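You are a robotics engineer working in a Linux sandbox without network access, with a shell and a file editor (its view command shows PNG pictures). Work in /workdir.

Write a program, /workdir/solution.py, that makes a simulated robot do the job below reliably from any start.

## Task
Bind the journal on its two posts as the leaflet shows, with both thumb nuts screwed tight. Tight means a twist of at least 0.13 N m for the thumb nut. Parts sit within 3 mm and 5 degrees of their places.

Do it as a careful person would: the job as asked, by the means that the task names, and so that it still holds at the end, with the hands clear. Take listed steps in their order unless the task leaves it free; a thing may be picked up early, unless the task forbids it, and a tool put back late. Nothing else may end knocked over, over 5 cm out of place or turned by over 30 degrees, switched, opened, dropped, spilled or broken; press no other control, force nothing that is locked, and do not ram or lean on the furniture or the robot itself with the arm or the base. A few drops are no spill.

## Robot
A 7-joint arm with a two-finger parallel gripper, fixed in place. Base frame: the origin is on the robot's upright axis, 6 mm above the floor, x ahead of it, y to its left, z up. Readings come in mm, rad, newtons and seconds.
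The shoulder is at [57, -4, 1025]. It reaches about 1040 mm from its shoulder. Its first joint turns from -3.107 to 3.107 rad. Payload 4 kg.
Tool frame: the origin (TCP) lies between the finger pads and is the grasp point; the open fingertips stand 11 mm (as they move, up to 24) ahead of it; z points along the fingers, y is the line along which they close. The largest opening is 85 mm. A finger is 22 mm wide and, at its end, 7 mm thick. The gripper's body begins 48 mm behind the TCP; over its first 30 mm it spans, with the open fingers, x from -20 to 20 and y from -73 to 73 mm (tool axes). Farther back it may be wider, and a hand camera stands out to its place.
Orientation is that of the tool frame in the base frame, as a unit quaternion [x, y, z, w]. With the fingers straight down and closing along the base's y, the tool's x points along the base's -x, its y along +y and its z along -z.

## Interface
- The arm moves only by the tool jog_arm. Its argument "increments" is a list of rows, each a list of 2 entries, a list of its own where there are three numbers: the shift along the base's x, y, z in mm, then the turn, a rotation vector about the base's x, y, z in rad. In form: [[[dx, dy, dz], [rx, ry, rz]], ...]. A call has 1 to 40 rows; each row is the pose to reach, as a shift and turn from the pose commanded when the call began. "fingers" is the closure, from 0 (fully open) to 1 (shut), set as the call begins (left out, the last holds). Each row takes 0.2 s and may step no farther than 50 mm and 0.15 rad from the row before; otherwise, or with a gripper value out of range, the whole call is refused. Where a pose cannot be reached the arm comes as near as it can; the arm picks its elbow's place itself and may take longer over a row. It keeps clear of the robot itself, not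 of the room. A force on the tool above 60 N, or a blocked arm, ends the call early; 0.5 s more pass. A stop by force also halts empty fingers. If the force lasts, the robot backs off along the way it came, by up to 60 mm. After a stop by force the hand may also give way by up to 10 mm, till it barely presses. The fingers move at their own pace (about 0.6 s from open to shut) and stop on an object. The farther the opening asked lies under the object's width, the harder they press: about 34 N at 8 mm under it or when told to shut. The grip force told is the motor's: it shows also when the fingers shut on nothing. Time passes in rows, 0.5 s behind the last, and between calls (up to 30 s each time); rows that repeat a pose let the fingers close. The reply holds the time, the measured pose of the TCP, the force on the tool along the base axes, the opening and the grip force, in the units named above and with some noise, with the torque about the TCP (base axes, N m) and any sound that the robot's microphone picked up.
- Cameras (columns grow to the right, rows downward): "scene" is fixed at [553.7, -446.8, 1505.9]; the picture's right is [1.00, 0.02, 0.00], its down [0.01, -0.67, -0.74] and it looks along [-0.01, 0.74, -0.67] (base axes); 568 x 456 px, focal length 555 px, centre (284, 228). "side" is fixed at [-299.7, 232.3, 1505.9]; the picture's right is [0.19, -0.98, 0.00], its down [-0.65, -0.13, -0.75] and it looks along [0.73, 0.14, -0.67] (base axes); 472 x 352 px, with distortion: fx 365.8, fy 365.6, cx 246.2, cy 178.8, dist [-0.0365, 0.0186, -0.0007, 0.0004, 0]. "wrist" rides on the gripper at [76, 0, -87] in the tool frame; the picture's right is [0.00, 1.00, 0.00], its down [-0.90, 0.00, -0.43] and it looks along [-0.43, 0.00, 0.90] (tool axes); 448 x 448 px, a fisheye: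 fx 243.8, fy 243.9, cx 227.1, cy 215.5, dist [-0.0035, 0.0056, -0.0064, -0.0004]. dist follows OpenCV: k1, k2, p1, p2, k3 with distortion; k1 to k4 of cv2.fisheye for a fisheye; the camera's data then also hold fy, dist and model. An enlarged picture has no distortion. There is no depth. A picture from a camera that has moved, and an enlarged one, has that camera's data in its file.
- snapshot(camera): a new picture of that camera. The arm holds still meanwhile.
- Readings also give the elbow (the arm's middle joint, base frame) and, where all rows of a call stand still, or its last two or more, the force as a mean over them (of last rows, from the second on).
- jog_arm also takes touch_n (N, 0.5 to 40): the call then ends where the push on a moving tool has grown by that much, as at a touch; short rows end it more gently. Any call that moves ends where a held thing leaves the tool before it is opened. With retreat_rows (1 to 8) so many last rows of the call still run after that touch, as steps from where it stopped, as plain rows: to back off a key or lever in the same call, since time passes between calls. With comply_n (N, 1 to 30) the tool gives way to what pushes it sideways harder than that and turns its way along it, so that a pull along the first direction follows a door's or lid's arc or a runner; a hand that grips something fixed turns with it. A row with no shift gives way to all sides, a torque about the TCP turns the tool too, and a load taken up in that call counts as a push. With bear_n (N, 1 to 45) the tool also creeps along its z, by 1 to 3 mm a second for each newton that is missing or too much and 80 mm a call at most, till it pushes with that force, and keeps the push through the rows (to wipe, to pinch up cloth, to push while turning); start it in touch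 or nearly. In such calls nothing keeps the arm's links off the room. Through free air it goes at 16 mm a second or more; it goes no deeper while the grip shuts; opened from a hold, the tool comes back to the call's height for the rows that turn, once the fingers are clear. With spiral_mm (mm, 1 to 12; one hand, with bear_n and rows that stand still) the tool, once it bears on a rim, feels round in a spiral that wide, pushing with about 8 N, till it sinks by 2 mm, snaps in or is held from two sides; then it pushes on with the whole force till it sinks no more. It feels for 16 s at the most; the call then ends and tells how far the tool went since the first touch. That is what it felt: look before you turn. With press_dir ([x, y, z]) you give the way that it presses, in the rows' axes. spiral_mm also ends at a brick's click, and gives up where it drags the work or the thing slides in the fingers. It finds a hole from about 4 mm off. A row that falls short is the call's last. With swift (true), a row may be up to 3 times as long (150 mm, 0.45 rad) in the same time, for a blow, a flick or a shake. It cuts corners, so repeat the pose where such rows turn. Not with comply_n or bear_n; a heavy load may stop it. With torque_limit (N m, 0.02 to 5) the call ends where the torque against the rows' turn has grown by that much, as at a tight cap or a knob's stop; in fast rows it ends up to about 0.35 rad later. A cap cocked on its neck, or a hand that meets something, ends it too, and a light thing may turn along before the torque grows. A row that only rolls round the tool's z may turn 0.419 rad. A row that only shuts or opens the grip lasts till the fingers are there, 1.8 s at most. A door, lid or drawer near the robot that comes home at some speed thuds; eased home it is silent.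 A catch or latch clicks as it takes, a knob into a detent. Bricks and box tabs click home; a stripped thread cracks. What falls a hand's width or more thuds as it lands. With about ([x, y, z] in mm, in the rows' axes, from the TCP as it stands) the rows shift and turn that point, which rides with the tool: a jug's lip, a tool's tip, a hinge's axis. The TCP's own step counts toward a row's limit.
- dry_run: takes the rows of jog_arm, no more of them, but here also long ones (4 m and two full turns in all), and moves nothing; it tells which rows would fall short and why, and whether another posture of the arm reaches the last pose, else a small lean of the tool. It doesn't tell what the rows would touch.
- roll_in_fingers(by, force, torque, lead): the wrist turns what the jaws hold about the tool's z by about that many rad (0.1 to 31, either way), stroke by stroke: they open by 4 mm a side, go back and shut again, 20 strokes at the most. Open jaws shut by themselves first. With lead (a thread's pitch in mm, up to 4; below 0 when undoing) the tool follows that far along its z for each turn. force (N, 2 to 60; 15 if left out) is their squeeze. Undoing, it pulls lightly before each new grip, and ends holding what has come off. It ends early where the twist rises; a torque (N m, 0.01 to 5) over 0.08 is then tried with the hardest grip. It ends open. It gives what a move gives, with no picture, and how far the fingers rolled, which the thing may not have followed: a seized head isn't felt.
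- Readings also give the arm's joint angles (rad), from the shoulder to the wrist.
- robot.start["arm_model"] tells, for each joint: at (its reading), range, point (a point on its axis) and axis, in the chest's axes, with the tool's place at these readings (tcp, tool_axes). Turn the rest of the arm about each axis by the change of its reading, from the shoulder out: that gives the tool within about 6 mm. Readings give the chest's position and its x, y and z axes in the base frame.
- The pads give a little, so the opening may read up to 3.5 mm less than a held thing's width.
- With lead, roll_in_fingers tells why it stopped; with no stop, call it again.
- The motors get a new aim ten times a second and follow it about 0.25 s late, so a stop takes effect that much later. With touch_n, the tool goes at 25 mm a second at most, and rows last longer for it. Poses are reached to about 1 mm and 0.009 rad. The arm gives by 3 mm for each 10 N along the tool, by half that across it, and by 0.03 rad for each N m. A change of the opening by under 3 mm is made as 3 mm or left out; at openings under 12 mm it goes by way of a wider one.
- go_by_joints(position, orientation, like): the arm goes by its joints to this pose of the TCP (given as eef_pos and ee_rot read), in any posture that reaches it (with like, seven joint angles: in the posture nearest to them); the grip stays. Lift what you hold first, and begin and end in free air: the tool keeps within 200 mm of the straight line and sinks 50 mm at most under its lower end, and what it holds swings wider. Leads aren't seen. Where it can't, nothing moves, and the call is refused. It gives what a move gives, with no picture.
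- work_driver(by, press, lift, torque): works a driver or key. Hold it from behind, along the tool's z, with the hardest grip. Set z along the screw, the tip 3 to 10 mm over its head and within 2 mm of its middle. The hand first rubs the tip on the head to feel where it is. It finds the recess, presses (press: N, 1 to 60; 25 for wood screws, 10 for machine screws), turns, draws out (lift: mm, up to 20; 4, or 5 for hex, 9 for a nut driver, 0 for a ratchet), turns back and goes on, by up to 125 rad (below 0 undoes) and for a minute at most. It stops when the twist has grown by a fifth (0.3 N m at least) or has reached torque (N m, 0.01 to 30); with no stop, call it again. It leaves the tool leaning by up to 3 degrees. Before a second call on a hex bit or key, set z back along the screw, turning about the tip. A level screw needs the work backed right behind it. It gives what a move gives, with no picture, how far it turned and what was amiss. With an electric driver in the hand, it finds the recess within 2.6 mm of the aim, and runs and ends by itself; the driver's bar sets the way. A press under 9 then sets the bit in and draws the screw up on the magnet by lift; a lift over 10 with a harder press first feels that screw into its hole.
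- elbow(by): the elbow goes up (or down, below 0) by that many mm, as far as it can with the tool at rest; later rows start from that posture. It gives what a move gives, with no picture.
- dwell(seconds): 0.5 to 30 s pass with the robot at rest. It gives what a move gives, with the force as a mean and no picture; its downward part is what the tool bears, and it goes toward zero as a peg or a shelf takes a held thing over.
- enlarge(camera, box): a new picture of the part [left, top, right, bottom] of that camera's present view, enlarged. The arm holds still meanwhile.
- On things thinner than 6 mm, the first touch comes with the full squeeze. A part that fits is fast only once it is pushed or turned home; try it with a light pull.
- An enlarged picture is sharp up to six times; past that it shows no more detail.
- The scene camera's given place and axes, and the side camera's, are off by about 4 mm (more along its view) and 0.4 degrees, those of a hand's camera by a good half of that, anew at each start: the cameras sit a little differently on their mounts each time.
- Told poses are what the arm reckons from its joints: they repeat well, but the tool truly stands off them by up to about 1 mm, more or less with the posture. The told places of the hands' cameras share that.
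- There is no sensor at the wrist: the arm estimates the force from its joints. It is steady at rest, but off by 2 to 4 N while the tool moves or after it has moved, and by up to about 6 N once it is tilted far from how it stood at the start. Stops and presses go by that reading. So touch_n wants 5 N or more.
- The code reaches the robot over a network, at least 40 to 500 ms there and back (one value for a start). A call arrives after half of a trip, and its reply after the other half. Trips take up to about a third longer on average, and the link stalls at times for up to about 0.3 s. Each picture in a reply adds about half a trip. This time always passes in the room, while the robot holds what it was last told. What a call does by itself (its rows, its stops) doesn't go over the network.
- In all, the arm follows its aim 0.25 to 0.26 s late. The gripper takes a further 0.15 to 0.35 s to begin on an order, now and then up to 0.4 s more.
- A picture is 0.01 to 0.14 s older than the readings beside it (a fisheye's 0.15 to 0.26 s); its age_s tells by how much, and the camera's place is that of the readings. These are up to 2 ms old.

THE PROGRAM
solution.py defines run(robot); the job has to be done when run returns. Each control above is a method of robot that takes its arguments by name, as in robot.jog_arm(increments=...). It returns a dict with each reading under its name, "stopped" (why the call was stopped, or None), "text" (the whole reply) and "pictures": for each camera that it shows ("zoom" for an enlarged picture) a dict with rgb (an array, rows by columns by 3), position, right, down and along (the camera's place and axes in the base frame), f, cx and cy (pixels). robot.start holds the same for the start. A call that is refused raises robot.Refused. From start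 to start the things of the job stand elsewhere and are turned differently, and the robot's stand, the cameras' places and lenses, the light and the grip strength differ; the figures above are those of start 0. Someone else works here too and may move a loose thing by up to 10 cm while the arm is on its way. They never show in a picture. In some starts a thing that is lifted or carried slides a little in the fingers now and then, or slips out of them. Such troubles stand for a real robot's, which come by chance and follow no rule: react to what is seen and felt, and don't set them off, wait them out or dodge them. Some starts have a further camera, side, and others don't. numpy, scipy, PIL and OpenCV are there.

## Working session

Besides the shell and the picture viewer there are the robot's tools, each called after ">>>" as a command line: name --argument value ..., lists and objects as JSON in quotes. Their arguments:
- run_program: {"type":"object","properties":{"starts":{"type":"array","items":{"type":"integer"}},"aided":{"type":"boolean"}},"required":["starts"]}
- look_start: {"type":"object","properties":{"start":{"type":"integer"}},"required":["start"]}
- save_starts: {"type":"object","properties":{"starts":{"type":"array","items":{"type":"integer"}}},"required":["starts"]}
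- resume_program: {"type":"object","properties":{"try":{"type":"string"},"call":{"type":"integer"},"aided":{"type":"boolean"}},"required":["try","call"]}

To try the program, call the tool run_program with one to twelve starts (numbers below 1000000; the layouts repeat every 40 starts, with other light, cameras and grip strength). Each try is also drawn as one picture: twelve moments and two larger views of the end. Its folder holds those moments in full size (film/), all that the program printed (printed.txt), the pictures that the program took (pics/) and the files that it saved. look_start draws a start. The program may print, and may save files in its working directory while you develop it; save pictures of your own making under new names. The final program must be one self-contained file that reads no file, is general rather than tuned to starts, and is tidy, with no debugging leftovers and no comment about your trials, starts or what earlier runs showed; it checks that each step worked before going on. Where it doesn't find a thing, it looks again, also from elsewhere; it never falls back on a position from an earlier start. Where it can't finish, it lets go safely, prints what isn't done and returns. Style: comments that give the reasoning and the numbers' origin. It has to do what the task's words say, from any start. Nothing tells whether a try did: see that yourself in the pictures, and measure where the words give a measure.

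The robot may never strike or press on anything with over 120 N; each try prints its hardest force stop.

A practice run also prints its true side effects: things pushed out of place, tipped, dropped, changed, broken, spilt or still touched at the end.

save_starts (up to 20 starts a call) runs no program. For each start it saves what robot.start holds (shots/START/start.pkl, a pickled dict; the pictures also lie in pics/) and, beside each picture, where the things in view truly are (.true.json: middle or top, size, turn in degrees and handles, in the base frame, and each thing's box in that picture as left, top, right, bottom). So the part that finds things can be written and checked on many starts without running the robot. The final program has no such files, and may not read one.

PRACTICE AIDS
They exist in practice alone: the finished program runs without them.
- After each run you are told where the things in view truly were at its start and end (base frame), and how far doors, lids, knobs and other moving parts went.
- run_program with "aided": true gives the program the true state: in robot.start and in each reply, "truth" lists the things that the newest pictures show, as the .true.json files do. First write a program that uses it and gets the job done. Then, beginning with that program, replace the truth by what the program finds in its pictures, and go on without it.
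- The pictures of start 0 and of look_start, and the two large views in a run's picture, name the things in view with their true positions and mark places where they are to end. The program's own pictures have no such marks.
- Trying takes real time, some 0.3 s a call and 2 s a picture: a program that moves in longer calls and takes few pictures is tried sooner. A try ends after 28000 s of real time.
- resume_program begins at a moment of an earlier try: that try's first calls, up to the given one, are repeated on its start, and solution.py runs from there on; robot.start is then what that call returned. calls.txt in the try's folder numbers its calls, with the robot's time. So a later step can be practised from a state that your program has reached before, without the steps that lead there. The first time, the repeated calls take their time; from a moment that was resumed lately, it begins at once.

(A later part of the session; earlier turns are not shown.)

```bash
cd /workdir && cat runs/013_start2/trace.txt | head -80 && wc -l src/*.py dev/*.py
```

```text
find_board[c17 v7 1.5s] (array([390.28, 351.42, 755.86]), -48.0, array([ 1.16,  3.22, -0.57]))
survey[c64 v50 16.4s] 12 beads 2 nuts: teal [382.1 133.1   3.9] y178 t0.3 e0; pink [346.4 -30.5   2.7] y131 t0.8 e0; bead [ -21.6 -111.5    5. ] y-0 t0.0 e49; bead [105.1 -25.7   5. ] y-0 t0.0 e48; bead [ 202.1 -115.5    5. ] y-0 t0.0 e58; bead [ 146.9 -147.4    5. ] y-0 t0.0 e46; bead [182.1 -61.    7.7] y-149 t10.9 e58; bead [105.2  34.4   5. ] y-0 t0.0 e52; bead [223.2   7.5   5. ] y-0 t0.0 e47; bead [113.5 -84.3   7.7] y29 t13.9 e57; bead [105.1 104.7   5. ] y-0 t0.0 e58; nut [  57.1 -127.5    5. ] y0 t0.0 e58; nut [ 56.8 -65.4  11.7] y180 t70.9 e19; bead [241.2 125.8   5. ] y-0 t0.0 e52; blue [-300.3   78.1    2.7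] y1 t0.4 e0; yellow [-170.1   78.3    2.5] y2 t0.3 e0; brown [-300.8  -75.8    1.8] y-2 t0.4 e0; front [-158.1 -120.1    2.2] y116 t1.7 e0; bead [-252.8  178.1   -9.3] y178 t90.0 e18; bead [-56.2 -65.5  10. ] y0 t71.2 e15
plan_grasp[c64 v50 0.7s] [370.8 133.4  28.4] y-2 t0.3 held [11.52  0.   24.43] sk0.0 direct False
look_closely[c67 v51 0.1s] teal page [382.5 132.6   2.7] y178 t0.4 e0 sup0.30 
plan_grasp[c67 v51 0.7s] [371.2 133.   27.2] y-2 t0.4 held [11.52 -0.   24.43] sk0.0 direct False
pick[c71 v51 1.6s] open 37.4 q[ 0.29  0.59 -1.01]
measure_load[c72 v52 0.1s] [11.93  0.2  25.44] sk0.9 sup0.38 part [383.  132.4  31.8] y178 t0.6 F[ 0.5 -0.1 -1.3]
plan_spot[c72 v52 0.3s] [276.6  68.   29.1] y-42 t0.9
set_down[c76 v52 0.4s] [284.9  59.8   3.8] y138 t0.1
plan_grasp[c76 v52 0.9s] [276.3  67.5  28.2] y-27 t0.1 held [11.1   2.97 24.42] sk0.0 direct False
look_closely[c78 v53 0.1s] teal page [284.6  60.6   2.4] y138 t0.3 e50 sup0.16 
plan_grasp[c78 v53 0.9s] [276.2  68.2  26.9] y-12 t0.3 held [ 9.97  5.76 24.43] sk0.0 direct False
pick[c82 v53 2.1s] open 37.4 q[ 0.3   1.23 -1.19]
measure_load[c83 v54 0.0s] [ 9.65  5.81 24.54] sk2.0 sup0.77 part [284.1  60.4  32.7] y138 t1.8 F[ 0.9 -1.  -1.3]
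plan_spot[c83 v54 0.3s] [277.6  67.6  28.3] y-12 t2.0
set_down[c87 v54 0.4s] [285.5  60.5   3.7] y138 t0.3
plan_grasp[c87 v54 0.9s] [276.9  68.1  28.1] y3 t0.3 held [ 8.12  8.14 24.43] sk0.0 direct False
look_closely[c89 v55 0.1s] teal page [286.1  60.7   2.9] y139 t0.3 e50 sup0.21 
plan_grasp[c89 v55 0.9s] [277.6  68.2  27.3] y4 t0.3 held [ 8.15  8.14 24.43] sk0.0 direct False
pick[c93 v55 2.1s] open 37.1 q[ 0.26  1.23 -0.94]
measure_load[c94 v56 0.0s] [ 8.66  7.53 24.49] sk0.7 sup0.79 part [286.4  61.2  32.6] y138 t0.2 F[-0.4 -1.3 -0.5]
plan_spot[c94 v56 0.2s] [276.2  66.9  28.1] y3 t0.7
set_down[c98 v56 0.3s] [285.3  60.2   3.3] y138 t0.2
plan_grasp[c98 v56 0.9s] [276.7  67.9  27.7] y18 t0.2 held [ 5.74  9.96 24.43] sk0.0 direct False
look_closely[c100 v57 0.1s] teal page [285.2  59.7   2.6] y138 t0.5 e50 sup0.22 
plan_grasp[c100 v57 1.0s] [276.8  67.3  27.1] y18 t0.5 held [ 5.76  9.98 24.43] sk0.0 direct False
pick[c104 v57 2.2s] open 37.4 q[ 0.19  1.23 -0.72]
measure_load[c105 v58 0.0s] [ 6.05  9.48 24.6 ] sk0.4 sup0.80 part [285.7  60.1  32.8] y138 t0.5 F[-0.5 -0.6 -1.1]
plan_spot[c105 v58 0.3s] [276.4  67.3  28.1] y18 t0.4
set_down[c109 v58 0.4s] [284.9  59.2   2.9] y138 t0.3
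plan_grasp[c109 v58 0.9s] [276.3  66.9  27.3] y18 t0.3 held [ 5.74  9.96 24.43] sk0.0 direct False
look_closely[c111 v59 0.1s] teal page [284.9  60.    2.6] y138 t0.4 e50 sup0.21 
plan_grasp[c111 v59 0.9s] [276.5  67.6  27.2] y18 t0.4 held [ 5.76  9.98 24.43] sk0.0 direct False
pick[c115 v59 2.1s] open 37.1 q[ 0.19  1.23 -0.72]
measure_load[c116 v60 0.0s] [ 5.77  9.63 24.79] sk0.2 sup0.83 part [285.4  60.5  32. ] y138 t0.5 F[ 0.  -0.9 -0.5]
plan_spot[c116 v60 0.3s] [276.6  67.4  28.3] y18 t0.2
set_down[c120 v60 0.4s] [284.9  59.8   3.2] y138 t0.1
plan_grasp[c120 v60 1.0s] [276.3  67.6  27.7] y18 t0.1 held [ 5.75  9.96 24.42] sk0.0 direct False
look_closely[c122 v61 0.1s] teal page [284.6  59.9   2.6] y138 t0.4 e50 sup0.22 
plan_grasp[c122 v61 1.0s] [276.2  67.5  27.2] y18 t0.4 held [ 5.76  9.98 24.43] sk0.0 direct False
pick[c126 v61 2.2s] open 37.4 q[ 0.19  1.23 -0.73]
measure_load[c127 v62 0.0s] [ 5.82  9.87 24.9 ] sk0.4 sup0.85 part [284.1  60.6  32.4] y138 t0.5 F[-0.4 -1.  -1.3]
plan_spot[c127 v62 0.3s] [276.5  67.8  28.4] y18 t0.4
set_down[c131 v62 0.4s] [285.   59.8   3.6] y138 t0.2
plan_grasp[c131 v62 1.0s] [276.5  67.4  28.1] y18 t0.2 held [ 5.75  9.97 24.43] sk0.0 direct False
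look_closely[c133 v63 0.1s] teal page [284.7  60.    2.6] y138 t0.4 e50 sup0.23 
plan_grasp[c133 v63 1.0s] [276.3  67.7  27.1] y18 t0.4 held [ 5.76  9.98 24.43] sk0.0 direct False
pick[c137 v63 2.2s] open 37.1 q[ 0.18  1.23 -0.73]
measure_load[c138 v64 0.0s] [ 5.92  9.47 25.  ] sk0.4 sup0.86 part [285.   60.5  31.7] y138 t0.7 F[-0.6 -1.4 -0.1]
plan_spot[c138 v64 0.3s] [276.4  67.3  28.4] y18 t0.4
set_down[c142 v64 0.4s] [285.3  59.8   4. ] y138 t0.2
plan_grasp[c142 v64 0.9s] [276.8  67.4  28.4] y18 t0.2 held [ 5.74  9.97 24.43] sk0.0 direct False
look_closely[c144 v65 0.1s] teal page [285.2  59.6   2.4] y138 t0.5 e50 sup0.26 
plan_grasp[c144 v65 0.9s] [276.9  67.2  26.9] y18 t0.5 held [ 5.76  9.98 24.43] sk0.0 direct False
pick[c148 v65 2.1s] open 37.4 q[ 0.18  1.24 -0.73]
measure_load[c149 v66 0.0s] [ 5.76  9.7  24.67] sk0.4 sup0.82 part [285.6  59.6  32. ] y138 t0.5 F[-0.5 -0.7 -0.6]
plan_spot[c149 v66 0.3s] [276.7  67.5  28.2] y18 t0.4
set_down[c153 v66 0.4s] [284.9  60.1   3. ] y138 t0.2
plan_grasp[c153 v66 0.9s] [276.4  67.9  27.5] y18 t0.2 held [ 5.75  9.95 24.43] sk0.0 direct False
look_closely[c155 v67 0.1s] teal page [284.5  60.2   2.7] y138 t0.6 e50 sup0.20 
plan_grasp[c155 v67 1.0s] [276.1  67.8  27.2] y18 t0.6 held [ 5.76  9.98 24.43] sk0.0 direct False
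pick[c159 v67 2.2s] open 37.1 q[ 0.18  1.23 -0.74]
measure_load[c160 v68 0.0s] [ 6.26  9.87 25.1 ] sk0.5 sup0.80 part [285.6  60.9  31.4] y138 t0.7 F[ 0.5 -0.7 -1.4]
plan_spot[c160 v68 0.3s] [276.2  67.6  28.6] y18 t0.5
set_down[c164 v68 0.4s] [285.   59.7   2.8] y138 t0.2
plan_grasp[c164 v68 1.0s] [276.6  67.4  27.3] y18 t0.2 held [ 5.76  9.96 24.43] sk0.0 direct False
look_closely[c166 v69 0.1s] teal page [284.7  60.1   2.5] y138 t0.5 e50 sup0.24 
plan_grasp[c166 v69 0.9s] [276.3  67.8  27. ] y18 t0.5 held [ 5.76  9.98 24.43] sk0.0 direct False
pick[c170 v69 2.2s] open 37.1 q[ 0.2   1.23 -0.72]
measure_load[c171 v70 0.0s] [ 6.45  9.71 24.72] sk0.4 sup0.85 part [284.9  60.7  31.7] y138 t0.6 F[-0.5 -1.8 -1.3]
plan_spot[c171 v70 0.3s] [275.9  67.4  28.2] y18 t0.4
set_down[c175 v70 0.4s] [285.1  60.2   3.3] y138 t0.2
plan_grasp[c175 v70 0.9s] [276.5  67.8  27.8] y18 t0.2 held [ 5.74  9.96 24.43] sk0.0 direct False
look_closely[c177 v71 0.1s] teal page [284.6  59.9   2.8] y138 t0.5 e50 sup0.16 
plan_grasp[c177 v71 1.0s] [276.2  67.5  27.3] y18 t0.5 held [ 5.76  9.98 24.43] sk0.0 direct False
pick[c181 v71 2.2s] open 37.4 q[ 0.2   1.23 -0.72]
measure_load[c182 v72 0.0s] [ 5.87  9.77 24.88] sk0.2 sup0.85 part [284.7  60.3  32.5] y138 t0.6 F[ 0.4 -0.4  0. ]
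plan_spot[c182 v72 0.3s] [276.4  67.6  28.4] y18 t0.2
set_down[c186 v72 0.4s] [284.6  59.7   2.9] y138 t0.3
plan_grasp[c186 v72 0.9s] [276.2  67.4  27.4] y18 t0.3 held [ 5.76  9.97 24.43] sk0.0 direct False
   129 src/a_head.py
    91 src/b_parts.py
   202 src/c_vision.py
   245 src/d_find.py
   135 src/e_arm.py
   144 src/f_plan.py
   571 src/g_job.py
    47 dev/ba.py
    25 dev/e1.py
    22 dev/e2.py
    23 dev/e3.py
    35 dev/e4.py
    37 dev/e5.py
    26 dev/e6.py
    41 dev/lib.py
     9 dev/log.py
    33 dev/meas.py
    23 dev/meas2.py
    20 dev/meas3.py
    77 dev/trace.py
    29 dev/x0.py
  1964 total
```

```bash
cd /workdir && cat src/a_head.py src/b_parts.py src/c_vision.py
```

```text
"""Bind the chunky journal on its two posts and screw both thumb nuts tight.

The leaflet's steps: teal, brown, yellow, pink and blue page, each followed by a spacer bead on
either post, then the front cover and the two nuts.

Everything is found with the wrist camera, by fitting the parts' edges to enlarged pictures. Each
part is looked at just before it is gripped, measured again in the fingers together with the post
tips, lowered with a force guard and checked where it lies. A part that can't be gripped square (too
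far away, or lying on its side) is first set down upright on a free spot.

Units are mm, rad and N. A pose is a 4 x 4 matrix. The board frame has its origin on the board's top
in the middle of the jig, x from the posts to the pages' free edge, y towards the leaflet.
"""
import itertools
from dataclasses import dataclass
from functools import lru_cache

import cv2
import numpy as np
from scipy.optimize import least_squares
from scipy.spatial.transform import Rotation

DEG = np.pi / 180
X, Y, Z = np.eye(3)


class Setback(Exception):
    """A step didn't work, but the job can go on after a new look."""


class GiveUp(Exception):
    """The job can't be finished."""


# ---------------------------------------------------------------------------------------- geometry

def pose_of(position=(0, 0, 0), rotation=np.eye(3)):
    pose = np.eye(4)
    pose[:3, :3], pose[:3, 3] = rotation, position
    return pose


def turn(vector):
    return Rotation.from_rotvec(vector).as_matrix()


def turn_vector(rotation):
    return Rotation.from_matrix(rotation).as_rotvec()


def inverse(pose):
    return pose_of(-pose[:3, :3].T @ pose[:3, 3], pose[:3, :3].T)


def apply(pose, points):
    return np.asarray(points) @ pose[:3, :3].T + pose[:3, 3]


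def shifted(pose, by):
    """The pose moved along the axes that it is given in."""
    return pose_of(by) @ pose


def nudged(pose, step):
    """The pose moved along (step[:3]) and turned about (step[3:]) its own axes."""
    return pose @ pose_of(step[:3], turn(step[3:]))


def unit(vectors):
    vectors = np.asarray(vectors, float)
    return vectors / np.maximum(np.linalg.norm(vectors, axis=-1, keepdims=True), 1e-12)


def wrap(angle):
    return (angle + np.pi) % (2 * np.pi) - np.pi


def angle_between(a, b):
    return float(np.arccos(np.clip(unit(a) @ unit(b), -1, 1)))


def swing(a, b):
    """The smallest turn, as a vector, that takes direction a to direction b."""
    return unit(np.cross(a, b)) * angle_between(a, b)


def heading(rotation):
    return float(np.arctan2(rotation[1, 0], rotation[0, 0]))


def level(pose):
    """The pose with its z axis set upright."""
    return pose_of(pose[:3, 3], turn(swing(pose[:3, 2], Z)) @ pose[:3, :3])


def fingers_down(yaw=0.0, lean=(0, 0, 0)):
    """Tool axes with the fingers down, turned about the vertical and then leant by a turn vector."""
    return turn(lean) @ turn(Z * yaw) @ np.diag([-1.0, 1.0, -1.0])


def yaw_and_lean(rotation):
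    """The inverse of fingers_down."""
    lean = swing(-Z, rotation[:, 2])
    return heading(turn(-lean) @ rotation @ np.diag([-1.0, 1.0, -1.0])), lean


def rectangle(x0, x1, y0, y1):
    return np.array([[x0, y0], [x1, y0], [x1, y1], [x0, y1]], float)


def polygon(radius, corners, centre=(0, 0), phase=0.0):
    angles = phase + np.arange(corners) * 2 * np.pi / corners
    return np.c_[np.cos(angles), np.sin(angles)] * radius + centre


def at_height(outline, z):
    return np.c_[outline, np.full(len(outline), float(z))]

def inside(outline, points, margin=0.0):
    """Which points lie, seen from above, in a convex anticlockwise outline grown by the margin."""
    along = unit(np.roll(outline, -1, 0) - outline)
    offsets = np.asarray(points)[..., None, :2] - outline
    return (along[:, 1] * offsets[..., 0] - along[:, 0] * offsets[..., 1]).max(-1) <= margin


def grid_points(*axes):
    return np.stack(np.meshgrid(*axes), -1).reshape(-1, len(axes))



# ----------------------------------------------------------------- the parts and the hand, as sizes
# All sizes were measured in rectified wrist pictures, good to about 0.3 mm.

BOARD = rectangle(-380, 380, -160, 160)
TABLE_Z = -18.0                                   # the board is this thick
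TABLE_FRONT = -205.0
LEAFLET = np.array([[-210, 228, TABLE_Z], [320, 228, TABLE_Z], [320, 360, 260], [-210, 360, 260]])  # at its nearest
JIG, JIG_HEIGHT = rectangle(-56.5, 56.5, -74, 74), 10.0
SHEET, SHEET_THICKNESS = rectangle(-47.5, 47.5, -65, 65), 3.0    # pages and covers alike
PRINT = rectangle(-23.5, 47.5, -65, 65)           # the coloured part, beside the spine strip
PANEL = rectangle(-23, 43.25, -60.25, 60.25)      # the orange paper inside the back cover
PANEL_Z = 3.3
HOLES, HOLE_RADIUS = np.array([[-35.5, -42.0], [-35.5, 42.0]]), 3.2
POST_HEIGHT, POST_RADIUS, TIP_RADIUS = 81.0, 2.45, 1.5           # the tip is chamfered to a flat
ORNAMENT_X = 11.5                                 # each page's ornament is the only thing to grip
RING_HEIGHT = 10.0                                # beads and nuts alike


@dataclass(frozen=True, eq=False)
class Page:
    """A kind of page. Its frame: the middle of the upper face, z up, x away from the holes."""
    name: str
    colours: tuple        # typical RGB of the print and of the ornament
    ornament: np.ndarray  # outline
    height: float         # of the ornament
    grips: tuple          # directions in which the fingers can close on it, in degrees from x


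@dataclass(frozen=True)
class Ring:
    """A bead or a nut. Its frame: the middle, z along the bore."""
    name: str
    radius: float
    bore: float           # radius


def _block(length, width):
    return rectangle(ORNAMENT_X - length / 2, ORNAMENT_X + length / 2, -width / 2, width / 2)


_ANY_WAY = tuple(range(0, 180, 15))
PAGES = (  # in the leaflet's order
    Page("teal page", ((78, 146, 148), (182, 143, 98)), polygon(19.0, 32, (ORNAMENT_X, 0)), 10, _ANY_WAY),
    Page("brown page", ((142, 80, 57), (195, 188, 165)), _block(25, 50), 10, (0, 90)),
    Page("yellow page", ((222, 176, 75), (180, 185, 210)), _block(34, 34), 10, (0, 90)),
    Page("pink page", ((190, 85, 122), (109, 73, 50)), polygon(22.0, 6, (ORNAMENT_X, 0), 30 * DEG), 10, (0, 60, 120)),
    Page("blue page", ((91, 110, 170), (225, 203, 175)), polygon(17.7, 32, (ORNAMENT_X, 0)), 10, _ANY_WAY),
    Page("front cover", ((98, 137, 76), (150, 120, 65)), _block(50, 28), 9, (0, 90)),
)
BEAD = Ring("spacer bead", 8.75, 3.0)
NUT = Ring("thumb nut", 10.63, 3.15)


@dataclass(eq=False)
class Thing:
    kind: object          # a Page or a Ring
    pose: np.ndarray
    evidence: float = 0   # how sure the pictures are of it


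CAMERA_MOUNT = pose_of([75.7, 0.1, -87.3],        # as drawn; the true one is calibrated at each start
                       turn(Y * -25.5 * DEG) @ np.array([[0.0, -1, 0], [1, 0, 0], [0, 0, 1]]))
STROKE = 85.0                                     # the widest opening
PAD_HALF_WIDTH = 11.0
PALM_Z = -48.0


def fingertip_z(opening):
    """The fingers swing on 57 mm links, so their tips advance from 11 to 24 mm as they close."""
    return 11 + 0.96 * (np.sqrt(57.15 ** 2 - (opening / 2 - 4.95) ** 2) - 43.1)


def hand_boxes(opening):
    """The hand as boxes (low corner, high corner) in the tool frame; the first four are the fingers."""
    half, tip = opening / 2, fingertip_z(opening)
    one_side = [((-11, half, tip - 37), (11, half + 7.5, tip)),             # pad
                ((-9, half + 7, tip - 37), (9, half + 14, tip - 5)),        # the finger's back
                ((-15, half - 3, tip - 55), (15, half + 34, tip - 32)),     # knuckle
                ((-18, 5, -95), (18, 73, tip - 55))]                        # links
    boxes = []
    for (x0, y0, z0), (x1, y1, z1) in one_side:
        boxes += [((x0, y0, z0), (x1, y1, z1)), ((x0, -y1, z0), (x1, -y0, z1))]
    boxes += [((-20, -38, -100), (20, 38, PALM_Z)),                         # palm
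              ((-54, -16, -121), (-30, 16, -80)),                           # plug
              ((-38, -38, -200), (38, 38, -98)),                            # body
              ((-48, -48, -350), (48, 48, -200)),                           # wrist
              ((37, -49, -168), (78, 49, -130)),                            # the arm's own camera
              ((38, -15, -122), (98, 15, -79))]                             # hand camera
    return np.array(boxes, float)


# ------------------------------------------------------------------------------ pictures and edges

def past_hand(points, opening, eye=CAMERA_MOUNT[:3, 3]):
    """Which points, given in the tool frame, the fingers and the palm don't hide from the camera."""
    rays = points - eye + 1e-9
    seen = np.ones(rays.shape[:-1], bool)
    for low, high in hand_boxes(opening)[:9]:
        a, b = (low - 0.4 - eye) / rays, (high + 0.4 - eye) / rays
        enter, leave = np.minimum(a, b).max(-1), np.maximum(a, b).min(-1)
        seen &= ~((enter < leave) & (enter < 1) & (leave > 0))
    return seen


class View:
    """An enlarged (hence distortion-free) wrist picture, with the camera's calibrated pose."""

    def __init__(self, picture, correction, opening):
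        axes = np.array([picture["right"], picture["down"], picture["along"]]).T
        self.told = pose_of(picture["position"], Rotation.from_matrix(axes).as_matrix())
        self.pose = self.told @ correction
        self.tool = self.told @ inverse(CAMERA_MOUNT)
        self.opening = opening
        self.f = float(picture["f"])
        self.centre = np.array([picture["cx"], picture["cy"]]) - 0.5  # told from the pixel's corner
        self.rgb = np.asarray(picture["rgb"], np.float32)
        self._blurred = {0: self.rgb}
        self._fields = {}

    @property
    def eye(self):
        return self.pose[:3, 3]

    def project(self, points):
        local = (np.asarray(points) - self.eye) @ self.pose[:3, :3]
        return local[..., :2] / np.maximum(local[..., 2:], 1e-6) * self.f + self.centre

    def pixel_size(self, point):
        return float((np.asarray(point) - self.eye) @ self.pose[:3, 2]) / self.f

    def onto_plane(self, pixels, point, normal=Z):
        flat = (np.asarray(pixels, float) - self.centre) / self.f
        rays = np.concatenate([flat, np.ones_like(flat[..., :1])], -1) @ self.pose[:3, :3].T
        return self.eye + rays * (((point - self.eye) @ normal) / (rays @ normal))[..., None]

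    def shows(self, points, border=3):
        """Which points are inside the picture and not behind the fingers or the palm."""
        pixels = self.project(points)
        framed = ((pixels > border) & (pixels < np.array(self.rgb.shape[1::-1]) - 1 - border)).all(-1)
        to_tool = inverse(self.tool)
        return framed & past_hand(apply(to_tool, points), self.opening, apply(to_tool, self.eye))

    def blurred(self, sigma):
        key = round(sigma * 2) / 2
        if key not in self._blurred:
            self._blurred[key] = cv2.GaussianBlur(self.rgb, (0, 0), key)
        return self._blurred[key]

    def colours(self, pixels, sigma=0):
        return sample(self.blurred(sigma), pixels)

    def edge_field(self, sigma):
        """Per pixel, an edge's doubled direction as a vector, of length 1 for any clear edge."""
        key = max(1.0, round(sigma * 2) / 2)
        if key not in self._fields:
            image = np.log(self.blurred(key) + 15)  # ratios, so that shade doesn't matter
            gx, gy = (cv2.Sobel(image, -1, *d, scale=key / 8) for d in ((1, 0), (0, 1)))
            field = np.dstack([(gx * gx - gy * gy).sum(2), 2 * (gx * gy).sum(2)])
            size = np.linalg.norm(field, axis=2, keepdims=True) + 1e-9
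            self._fields[key] = field / size * np.sqrt(size) / (np.sqrt(size) + 0.06)
        return self._fields[key]

    def from_above(self, frame, xs, ys):
        """The picture laid onto the frame's xy plane (rows follow ys), and where it is valid."""
        points = apply(frame, np.dstack([*np.meshgrid(xs, ys), np.zeros((len(ys), len(xs)))]))
        shrink = abs(xs[1] - xs[0]) / self.pixel_size(points[len(ys) // 2, len(xs) // 2])
        return self.colours(self.project(points), 0.4 * shrink if shrink > 1.3 else 0), self.shows(points)


def sample(image, pixels):
    """The image's values at fractional pixels, for any shape of array."""
    flat = np.asarray(pixels, np.float32).reshape(-1, 2)
    rows = -(-len(flat) // 1024)
    grid = np.resize(flat, (rows, 1024, 2))
    values = cv2.remap(image, grid, None, cv2.INTER_LINEAR, borderMode=cv2.BORDER_REPLICATE)
    return values.reshape(rows * 1024, -1)[:len(flat)].reshape(*np.shape(pixels)[:-1], -1)


# An edge model is a function that, given the camera's place in the thing's own frame, returns the
# edges in sight as rows [point, direction, darker]. Where darker is 1 the picture has to get darker
# to the right of the direction (seen from above); that tells a rim from the foot of its wall.

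def outline_edges(outline, z, spacing, darker=0.0):
    """Points along an anticlockwise outline (clockwise for a hole), clear of its corners."""
    rows = []
    for a, b in zip(outline, np.roll(outline, -1, 0)):
        count = max(1, round(np.linalg.norm(b - a) / spacing))
        for share in (np.arange(count) + 0.5) / count:
            rows.append([*(a + share * (b - a)), z, *unit(b - a), 0, darker])
    return np.array(rows)


def circle_edges(centre, radius, count, darker=0.0):
    """Points on a level circle; a negative radius makes it a hole."""
    out = at_height(polygon(1, count), 0)
    return np.c_[centre + out * abs(radius), np.cross(Z, out) * np.sign(radius), np.full(count, darker)]


def wall_in_sight(edges, eye):
    """Sine of the angle under which the wall below each point of a rim is seen."""
    return (np.cross(edges[:, 3:6], Z) * unit(eye - edges[:, :3])).sum(1)


def with_shaded_wall(edges, eye):
    return np.c_[edges[:, :6], wall_in_sight(edges, eye) > 0.05]


def edge_pixels(view, model, pose):
    """The model's visible edge points in the picture: rows, pixels and normals to the right."""
    rows = model(apply(inverse(pose), view.eye))
    rows = rows[view.shows(apply(pose, rows[:, :3]))]
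    pixels = view.project(apply(pose, rows[:, :3]))
    along = unit(view.project(apply(pose, rows[:, :3] + 0.1 * rows[:, 3:6])) - pixels)
    return rows, pixels, np.c_[-along[:, 1], along[:, 0]]


def seek_edges(view, pixels, normals, darker, reach):
    """Distance in pixels from each point to the best edge across it, and that edge's contrast."""
    step = max(0.5, reach / 8)
    offsets = np.arange(-np.ceil(reach / step) - 2, np.ceil(reach / step) + 3) * step
    along = np.c_[normals[:, 1], -normals[:, 0]]
    grid = (pixels[:, None, None] + offsets[:, None, None] * normals[:, None, None]
            + np.arange(-2, 3)[:, None] * max(1, step) * along[:, None, None])
    profile = view.colours(grid, max(0.5, 0.7 * step)).mean(2)  # the mean along it calms the texture
    slope = profile[:, 2:] - profile[:, :-2]
    strength = np.linalg.norm(slope, axis=2)
    strength[(slope.sum(2) > 0) & (darker[:, None] > 0)] = 0
    left, mid, right = strength[:, :-2], strength[:, 1:-1], strength[:, 2:]
    offsets = offsets[2:-2]
    merit = mid * ((mid >= left) & (mid > right)) * np.exp(-(offsets / reach) ** 2)
    at = np.arange(len(pixels)), merit.argmax(1)
    curve = np.minimum(left[at] - 2 * mid[at] + right[at], -1e-6)
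    distance = offsets[at[1]] + step * np.clip(0.5 * (left[at] - right[at]) / curve, -0.5, 0.5)
    contrast = mid[at] / (profile[:, 2:-2][at].mean(1) + 20) * (merit[at] > 0)
    return distance, contrast


def fit_edges(view, model, guess, reaches, slack, axes=np.eye(3)):
    """The pose that lays the model's edges on the picture's, sought within ever shorter reaches (mm).
    Slack tells how far it may be off the guess, along and about the axes. Robust weights let hidden
    or wrongly matched stretches drop out."""
    def moved(step):
        return pose_of(guess[:3, 3] + axes @ step[:3], turn(axes @ step[3:]) @ guess[:3, :3])

    step, prior = np.zeros(6), np.asarray(slack, float) ** -2
    size = view.pixel_size(guess[:3, 3])
    for reach in reaches:
        rows, pixels, normals = edge_pixels(view, model, moved(step))
        if len(rows) < 6:
            break
        distance, contrast = seek_edges(view, pixels, normals, rows[:, 6], max(1.5, reach / size))
        error, trust = -distance * size, np.clip(contrast / 0.15, 0, 1) ** 2 / 0.3 ** 2  # an edge is good to 0.3 mm
        slopes = np.array([((view.project(apply(moved(step + probe), rows[:, :3])) - pixels) * normals).sum(1)
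                           for probe in 1e-4 * np.eye(6)]).T * size / 1e-4
        change = np.zeros(6)
        for scale in (reach, reach / 2, reach / 3, reach / 4, reach / 4):
            weight = trust / (1 + ((error + slopes @ change) / scale) ** 2) ** 2
            change = -np.linalg.solve(slopes.T @ (slopes * weight[:, None]) + np.diag(prior),
                                      slopes.T @ (error * weight) + step * prior)
        step = step + change
    return moved(step)


def edge_support(view, model, pose, tolerance=0.3):
    """The share of the model's edges in sight that the picture bears out (0 if few are in sight)."""
    rows, pixels, normals = edge_pixels(view, model, pose)
    if len(rows) < 0.3 * len(model(apply(inverse(pose), view.eye))):
        return 0.0
    tolerance = max(0.8, tolerance / view.pixel_size(pose[:3, 3]))
    distance, contrast = seek_edges(view, pixels, normals, rows[:, 6], 4 * tolerance)
    return float(np.mean((np.abs(distance) < tolerance) * np.clip(contrast / 0.06, 0, 1)))


def doubled(directions):
    """Directions at twice their angle, so that opposite ones are alike."""
    return np.c_[directions[:, 0] ** 2 - directions[:, 1] ** 2, 2 * directions[:, 0] * directions[:, 1]]


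def slide_model(view, model, pose, reach, normal=Z, blur=0.4):
    """Slide the model over the picture by up to reach, in the plane with that normal, to where its
    edges agree best. Returns the agreement (-1 to 1) and the pose."""
    rows, pixels, normals = edge_pixels(view, model, pose)
    if len(rows) < 12:
        return -1.0, pose
    size = view.pixel_size(pose[:3, 3])
    sigma = max(1.0, blur / size)
    steps = np.arange(-round(reach / size / sigma), round(reach / size / sigma) + 1) * sigma
    shifts = grid_points(steps, steps)
    scores = (sample(view.edge_field(sigma), pixels + shifts[:, None]) * doubled(normals)).sum(2).mean(1)
    place = view.onto_plane(view.project(pose[:3, 3]) + shifts[scores.argmax()], pose[:3, 3], normal)
    return float(scores.max()), pose_of(place, pose[:3, :3])
```

```bash
cd /workdir && cat src/d_find.py src/e_arm.py
```

```text
# ------------------------------------------------------------------------------ finding the things

ON_A_FLOOR = (3, 3, 0.1, 0.005, 0.005, 0.2)  # the slack of what can only slide and turn


def panel_model(_eye):
    return outline_edges(PANEL, PANEL_Z, 3, darker=1)


def jig_model(eye):
    return np.r_[panel_model(eye), with_shaded_wall(outline_edges(JIG, JIG_HEIGHT, 4), eye)]


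BOARD_EDGES = outline_edges(BOARD, 0, 2)


def board_model(eye):
    return with_shaded_wall(BOARD_EDGES, eye)


def wall_outlines(radius, heights, eye):
    """The two lines where an upright cylinder's wall turns out of sight."""
    spread = np.arccos(min(1.0, radius / max(np.hypot(*eye[:2]), 1e-6)))
    sides = [unit(turn(Z * angle) @ (eye * [1, 1, 0])) * radius for angle in (-spread, spread)]
    return np.array([[*(side + Z * z), *Z, 0] for side in sides for z in heights]).reshape(-1, 7)


def tip_model(eye):
    """A post's flat tip, the far side of its chamfer and the outlines of the thread below."""
    shoulder = circle_edges(-1.4 * Z, POST_RADIUS, 20)
    length = int(9 * np.linalg.norm(unit(eye)[:2]))
    return np.r_[circle_edges(np.zeros(3), TIP_RADIUS, 24), shoulder[wall_in_sight(shoulder, eye) < 0],
                 wall_outlines(POST_RADIUS, np.linspace(-2, -9, length), eye)]


@lru_cache(None)
def page_model(page):
    sheet = np.concatenate([outline_edges(SHEET, 0, 4)]
                           + [circle_edges([*hole, 0], -HOLE_RADIUS, 14) for hole in HOLES])
    seam = outline_edges(PRINT, 0, 5)
    seam = seam[seam[:, 0] == PRINT[0, 0]]
    top = outline_edges(page.ornament, page.height, 3)
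    return lambda eye: np.r_[with_shaded_wall(sheet, eye), seam, with_shaded_wall(top, eye)]


@lru_cache(None)
def ring_model(ring):
    top = Z * RING_HEIGHT / 2
    rim, foot = circle_edges(top, ring.radius, 40), circle_edges(-top, ring.radius, 40)
    bore = circle_edges(top, -ring.bore, 14)

    def model(eye):
        flip = np.array([1, 1, 1] if eye[2] > 0 else [1, -1, -1])  # a ring's two faces are alike
        eye = eye * flip
        facing = wall_in_sight(rim, eye) > 0
        face = np.r_[rim, bore] if unit(eye - top)[2] > 0.12 else rim[facing]
        heights = np.linspace(-4, 4, int(7 * np.linalg.norm(unit(eye)[:2])))
        return np.r_[face, foot[facing], wall_outlines(ring.radius, heights, eye)] * [*flip, *flip, 1]
    return model


def model_of(kind):
    return page_model(kind) if isinstance(kind, Page) else ring_model(kind)


def find_jig(view, centre):
    """A score and the board's rough pose: a light frame round an orange panel on dark green, on grey."""
    cell, origin = 4.0, np.array([-68.0, -88.0])
    template = np.full((45, 35, 3), 110, np.float32)
    for outline, colour in ((JIG, (215, 170, 140)), (SHEET, (45, 60, 45)), (PANEL, (210, 135, 75))):
        cv2.fillPoly(template, [np.round((outline - origin) / cell * 16).astype(np.int32)], colour, shift=4)
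    steps = np.arange(-480, 481, cell)
    image, valid = view.from_above(pose_of(centre), steps, steps)
    image[~valid] = 110
    best = 0.0, None
    for yaw in np.arange(0, 360, 6) * DEG:
        frame = pose_of(centre, turn(Z * yaw))
        pixels = (np.dstack(np.meshgrid(steps, steps)) @ frame[:2, :2].T - steps[0]) / cell
        scores = cv2.matchTemplate(sample(image, pixels), template, cv2.TM_CCOEFF_NORMED)
        _, score, _, corner = cv2.minMaxLoc(scores)
        if score > best[0]:
            best = score, frame @ pose_of([*(steps[list(corner)] - origin), 0])
    return best


def calibrate(views, board):
    """The camera's true mount and the board's pose, from pictures of the panel taken from all sides.
    Returns both, and the misfit that is left in mm."""
    corners = at_height(PANEL, PANEL_Z)
    seen = []
    for view in views:
        pose = slide_model(view, panel_model, board, 12, blur=1.0)[1]
        pose = fit_edges(view, panel_model, pose, (3, 1.5, 0.8), (9, 9, 9, 0.005, 0.005, 0.03))
        if edge_support(view, panel_model, pose) > 0.7:
            seen.append((view, view.project(apply(pose, corners))))
    if len(seen) < len(views) - 1:
        return np.eye(4), board, np.inf

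    def poses(numbers):
        return nudged(np.eye(4), numbers[:6]), nudged(level(board), [*numbers[6:9], 0, 0, numbers[9]])

    def misfit(numbers):
        correction, frame = poses(numbers)
        errors = []
        for view, pixels in seen:
            view.pose = view.told @ correction
            errors.append((view.project(apply(frame, corners)) - pixels) * view.pixel_size(frame[:3, 3]))
        # The mount is said to be off by some 3 mm and 0.004 rad; a corner is found to 0.15 mm.
        return np.r_[np.ravel(errors), 0.15 * numbers[:3] / 3, 0.15 * numbers[3:6] / 0.004]

    best = least_squares(misfit, np.zeros(10), x_scale="jac", loss="soft_l1", f_scale=0.3)
    return *poses(best.x), float(np.sqrt(np.mean(best.fun ** 2)))


def top_view(views, frame, xs, ys):
    """One picture from above out of several, the sharpest on top, and where it is valid."""
    image, covered = np.zeros((len(ys), len(xs), 3), np.float32), np.zeros((len(ys), len(xs)), bool)
    for view in sorted(views, key=lambda view: view.f):
        part, valid = view.from_above(frame, xs, ys)
        image[valid | ~covered] = part[valid | ~covered]
        covered |= valid
    return image, covered


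def peaks(score, least, count, spacing):
    """The (value, row, column) of the highest values, at least spacing cells apart."""
    score = np.float32(score)
    for _ in range(count):
        row, column = np.unravel_index(score.argmax(), score.shape)
        if score[row, column] < least:
            return
        yield score[row, column], row, column
        cv2.circle(score, (int(column), int(row)), int(spacing), 0, -1)


def likeness(colours, colour):
    """1 for the same colour. Brightness may differ by half and the ratios of colours by a third."""
    ratios = np.log((np.asarray(colours) + 10) / (np.asarray(colour) + 10))
    brightness = ratios.mean(-1, keepdims=True)
    return np.exp(-(brightness[..., 0] / 0.7) ** 2 - (((ratios - brightness) / 0.3) ** 2).sum(-1))


def ornament_scores(image, cell, page):
    """How much each place in a picture from above looks like the ornament amid the page's print."""
    steps = np.arange(-int(36 / cell), int(36 / cell) + 1) * cell
    distance = np.hypot(*np.meshgrid(steps, steps))
    middle, around = np.float32(distance < 14), np.float32((distance > 24) & (distance < 34))
    printed, ornament = (likeness(image, colour) for colour in page.colours)
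    return (cv2.filter2D(printed, -1, around / around.sum())
            * np.sqrt(cv2.filter2D(np.clip(ornament - printed, 0, 1), -1, middle / middle.sum()).clip(0)))


def fit_page(view, page, guess, reaches=(4, 2.5, 1.5, 1)):
    """The support and the pose of a page that lies about as guessed."""
    pose = fit_edges(view, page_model(page), guess, reaches, (9, 9, 9, 0.1, 0.1, 0.1))
    return edge_support(view, page_model(page), pose, 0.5), pose


def search_page(view, page, ornament, reach, tilts=(15,)):
    """The same from the rough place of its ornament alone. On the board's edge it tilts by some 15 degrees."""
    leans = np.concatenate([np.zeros((1, 3))] + [at_height(polygon(tilt * DEG, 6), 0) for tilt in tilts])
    trials = []
    for lean, yaw in itertools.product(leans, np.arange(0, 360, 8) * DEG):
        rotation = turn(lean) @ turn(Z * yaw)
        pose = pose_of(ornament - rotation @ [ORNAMENT_X, 0, page.height], rotation)
        trials.append(slide_model(view, page_model(page), pose, reach, blur=2.0))
    trials.sort(key=lambda trial: -trial[0])
    return max((fit_page(view, page, pose, (6, 4, 2.5, 1.5, 1)) for _, pose in trials[:8]), key=lambda fit: fit[0])


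def page_kind(view, pose):
    """Which page lies at this pose, by its colours and its ornament's outline."""
    def match(page):
        middle = page.ornament.mean(0)
        spots = (at_height(polygon(32, 24, middle), 0), at_height(polygon(10, 12, middle), page.height))
        colours = [np.median(view.colours(view.project(apply(pose, points)), 2), 0) for points in spots]
        outline = edge_support(view, lambda _: outline_edges(page.ornament, page.height, 3), pose, 0.7)
        return (likeness(colours[0], page.colours[0]) * np.sqrt(likeness(colours[1], page.colours[1]))
                * (outline + 0.3))
    return max(PAGES, key=match)


def blob_scores(image, cell):
    """How much a ring-sized patch differs from what lies left and right of it. The board's long
    edges, the mat and the table's grain all run along x, so they drop out."""
    image = np.log(cv2.GaussianBlur(image, (0, 0), 1.0 / cell) + 15)
    offsets = np.round(np.r_[-45:-12:4, 13:46:4] / cell).astype(int)
    columns = np.arange(image.shape[1])
    background = np.median([image[:, np.clip(columns + offset, 0, columns[-1])] for offset in offsets], axis=0)
    differs = np.clip(np.linalg.norm(image - background, axis=2) / 0.35, 0, 1)
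    return cv2.GaussianBlur(differs, (0, 0), 4 / cell) - cv2.GaussianBlur(differs, (0, 0), 12 / cell)


def seen_past_board(model, pose, board):
    """The model without what the board hides of a thing on the table."""
    to_board = inverse(board) @ pose

    def visible(eye):
        rows = model(eye)
        points, eye = apply(to_board, rows[:, :3]), apply(to_board, eye)
        crossing = points + (eye - points) * (points[:, 2:] / (points[:, 2:] - eye[2]))
        return rows[(points[:, 2] > -1) | ~inside(BOARD, crossing, 1.0)]
    return visible


def ring_evidence(view, model, pose):
    """The length of edge in mm that the model explains, less some for what it wrongly foretells."""
    rows, pixels, normals = edge_pixels(view, model, pose)
    if len(rows) < 12:
        return 0.0
    size = view.pixel_size(pose[:3, 3])
    lengths = np.linalg.norm(view.project(apply(pose, rows[:, :3] + 1.4 * rows[:, 3:6])) - pixels, axis=1) * size
    distance, contrast = seek_edges(view, pixels, normals, rows[:, 6], max(2.0, 1.5 / size))
    aligned = (unit(sample(view.edge_field(0.35 / size), pixels)) * doubled(normals)).sum(1).clip(0)
    hits = np.exp(-(distance / max(0.8, 0.45 / size)) ** 2) * np.clip(contrast / 0.08, 0, 1) * aligned
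    return float(((hits - 0.3) * lengths).sum())


def search_ring(view, point, board, floors, reach):
    """The best account of a ring in the direction of a point, on one of the floors (heights in the
    board frame): bead or nut; flat, on its side, or leaning against something. None if there is none."""
    def best_of(attitudes):
        trials = []
        for ring, floor, (tilt, yaw) in itertools.product((BEAD, NUT), floors, attitudes):
            height = floor + ring.radius * np.sin(tilt) + RING_HEIGHT / 2 * np.cos(tilt)
            pose = pose_of(view.onto_plane(view.project(point), board[:3, 3] + Z * height),
                           board[:3, :3] @ turn(Z * yaw) @ turn(Y * tilt))
            agreement, pose = slide_model(view, ring_model(ring), pose, reach, blur=0.7)
            # On the table its middle is clear of the board; higher up it can hardly overhang.
            if inside(BOARD, apply(inverse(board), pose[:3, 3]), 2.5) != (floor == TABLE_Z) or floor > 0:
                trials.append((agreement, ring, pose, 0 < tilt < 90 * DEG))
        things = []
        for _, ring, pose, leaning in sorted(trials, key=lambda trial: -trial[0])[:6]:
            model = seen_past_board(ring_model(ring), pose, board)
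            pose = fit_edges(view, model, pose, (2, 1.4, 1, 0.7), (3, 3, 0.5, 0.2, 0.2, 0.2) if leaning else ON_A_FLOOR)
            things.append(Thing(ring, pose, ring_evidence(view, model, pose) - 5 * leaning))  # it has more freedom
        return things

    found = best_of([(0, 0)])
    if not any(thing.evidence > 45 for thing in found):  # three quarters of a flat ring's edges
        found += best_of([(90 * DEG, yaw * DEG) for yaw in range(0, 180, 15)])
        found += best_of([(tilt * DEG, yaw * DEG) for tilt in (20, 45, 65) for yaw in range(0, 360, 30)])
    return max(found, key=lambda thing: thing.evidence, default=None)



# ----------------------------------------------------------------------------------------- the arm

class Arm:
    """Moves, grip and pictures, in absolute poses."""

    def __init__(self, robot):
        self.robot = robot
        self.correction = np.eye(4)  # from the camera's told pose to its true one
        self.fisheye = robot.start["pictures"]["wrist"]
        model = robot.start["arm_model"]
        points = np.array(model["point"])
        self.shoulder = np.array([*points[0, :2], points[1, 2]]) + robot.start["chest position"]
        self.upper_arm = np.linalg.norm(points[3] - points[1])
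        self.forearm = np.linalg.norm(points[5] - points[3])
        self.hand = np.linalg.norm(model["tcp"] - points[5])
        self.read(robot.start)
        self.aim = self.pose.copy()

    def read(self, reply):
        self.pose = pose_of(reply["eef_pos"], Rotation.from_quat(reply["ee_rot"]).as_matrix())
        self.joints = np.array(reply["joint angles"])
        self.opening = float(reply["opening"])
        self.force = np.array(reply.get("mean force", reply["contact_force"]))
        self.stopped = reply.get("stopped")
        return reply

    def outwards(self, point):
        return unit((point - self.shoulder) * [1, 1, 0])

    def posture(self, pose):
        """Joint angles for a tool pose with the elbow straight up; None if that is out of reach or
        near a joint's end or a singularity."""
        wrist = pose[:3, 3] - self.hand * pose[:3, 2] - self.shoulder
        span, a, b = np.linalg.norm(wrist), self.upper_arm, self.forearm
        bend = np.arccos(np.clip((span ** 2 - a * a - b * b) / (2 * a * b), -1, 1))
        swivel = np.arctan2(wrist[1], wrist[0])
        lift = np.arccos(wrist[2] / span) - np.arctan2(b * np.sin(bend), a + b * np.cos(bend))
        rest = (turn(Z * swivel) @ turn(Y * (lift + bend))).T @ pose[:3, :3]
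        twist, nod = -np.arctan2(rest[1, 2], rest[0, 2]), np.arccos(np.clip(rest[2, 2], -1, 1))
        if not (0.3 < bend < 2.45 and 0.3 < nod < 1.95 and abs(twist) < 1.5):
            return None
        return np.array([swivel, lift, 0, bend, twist, nod, wrap(np.pi - np.arctan2(rest[2, 1], -rest[2, 0]))])

    def strain(self, pose, since=None):
        """A cost for choosing between poses: roll to get there, and nearness to the joints' ends."""
        joints, before = self.posture(pose), None if since is None else self.posture(since)
        if joints is None:
            return np.inf
        return (1.5 * abs(joints[6] - (self.joints if before is None else before)[6]) + 150 * max(0, abs(joints[6]) - 2.85)
                + 25 * max(0, 0.55 - joints[3]) + 40 * max(0, joints[3] - 2.3) + 3 * abs(joints[4]))

    def way_to(self, goal):
        """The tool's pose on the straight way to the goal, as a function of the share done. The tool
        rolls in the direction that keeps the last joint, which can't go all round, off its ends."""
        start = self.aim
        (yaw, lean), (end_yaw, end_lean) = yaw_and_lean(start[:3, :3]), yaw_and_lean(goal[:3, :3])
        roll = wrap(end_yaw - yaw)
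        joints = self.posture(goal)
        if joints is not None:
            # With the fingers down, the last joint's angle is the yaw less the first joint's.
            ends_at = self.joints[6] + roll - (joints[0] - self.joints[0])
            roll += 2 * np.pi * round((joints[6] - ends_at) / (2 * np.pi))
        return lambda share: pose_of(start[:3, 3] + share * (goal[:3, 3] - start[:3, 3]),
                                     fingers_down(yaw + share * roll, lean + share * (end_lean - lean)))

    def jog(self, poses, **options):
        """One call through these poses. Rows count from the pose last commanded, which the arm
        rounds to 0.8 mm and 0.009 rad; so that aim is kept, and only held to within half such a
        step of the readings."""
        rows = [[(pose[:3, 3] - self.aim[:3, 3]).tolist(),
                 turn_vector(pose[:3, :3] @ self.aim[:3, :3].T).tolist()] for pose in poses]
        reply = self.read(self.robot.jog_arm(increments=rows, **options))
        off = poses[-1][:3, 3] - self.pose[:3, 3]
        off_turn = turn_vector(poses[-1][:3, :3] @ self.pose[:3, :3].T)
        short = np.linalg.norm(off) > 3 or np.linalg.norm(off_turn) > 0.03
        if reply["stopped"] or short:
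            self.aim = self.pose.copy()
            return False
        self.aim = pose_of(self.pose[:3, 3] + np.clip(off, -0.55, 0.55),
                           turn(np.clip(off_turn, -0.007, 0.007)) @ self.pose[:3, :3])
        return True

    def follow(self, poses, pace, **options):
        """Go along densely given poses at pace mm (or 0.12 rad) a row. False if the arm stopped."""
        poses = [self.aim, *poses]
        lengths = [max(np.linalg.norm(b[:3, 3] - a[:3, 3]) / pace,
                       np.linalg.norm(turn_vector(b[:3, :3] @ a[:3, :3].T)) / 0.12, 1e-6)
                   for a, b in zip(poses, poses[1:])]
        done = np.r_[0, np.cumsum(lengths)]
        rows = []
        for mark in np.linspace(0, done[-1], int(np.ceil(done[-1])) + 1)[1:]:
            i = min(np.searchsorted(done, mark) - 1, len(lengths) - 1)
            a, b, share = poses[i], poses[i + 1], (mark - done[i]) / lengths[i]
            rows.append(pose_of(a[:3, 3] + share * (b[:3, 3] - a[:3, 3]),
                                turn(share * turn_vector(b[:3, :3] @ a[:3, :3].T)) @ a[:3, :3]))
        rows.append(rows[-1])  # lets the arm settle before a picture
        # 24 rows turn by less than half a turn, where a rotation vector would flip.
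        return all(self.jog(rows[i:i + 24], **options) for i in range(0, len(rows), 24))

    def move(self, goal, pace=30, **options):
        return self.follow([goal], pace, **options)

    def set_opening(self, opening):
        closure = float(np.clip(1 - opening / STROKE, 0, 1))
        self.jog([self.aim] * 3, fingers=closure)

    def raise_elbow(self):
        """Jogging lets the elbow drift sideways, which uses up the wrist's range. For free air only."""
        joints = self.posture(self.aim)
        if joints is None or abs(self.joints[2]) < 0.3 or abs(joints[6] - self.joints[6]) > 1:
            return
        try:
            self.read(self.robot.go_by_joints(position=self.aim[:3, 3].tolist(), like=joints.tolist(),
                                              orientation=Rotation.from_matrix(self.aim[:3, :3]).as_quat().tolist()))
        except self.robot.Refused:
            pass

    def picture(self, points):
        """An enlargement that takes in these points, as far as they are in the camera's field."""
        local = apply(inverse(self.pose @ CAMERA_MOUNT @ self.correction), points)
        off_axis = np.arctan2(np.hypot(local[:, 0], local[:, 1]), local[:, 2])
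        lens = self.fisheye
        pixels = unit(local[:, :2]) * lens["f"] * off_axis[:, None] + [lens["cx"], lens["cy"]]
        size = np.array(lens["rgb"].shape[1::-1])
        low, high = np.clip(pixels.min(0), 0, size), np.clip(pixels.max(0), 0, size)
        half = np.maximum((high - low) / 2, size / 14)  # past six times it gets no sharper
        middle = np.clip((low + high) / 2, half, size - half)
        box = [int(round(value)) for value in (*(middle - half), *(middle + half))]
        reply = self.robot.enlarge(camera="wrist", box=box)
        return View(reply["pictures"]["zoom"], self.correction, self.opening)

    def picture_round(self, point, radius):
        return self.picture(point + at_height(polygon(radius, 12), 0))
```

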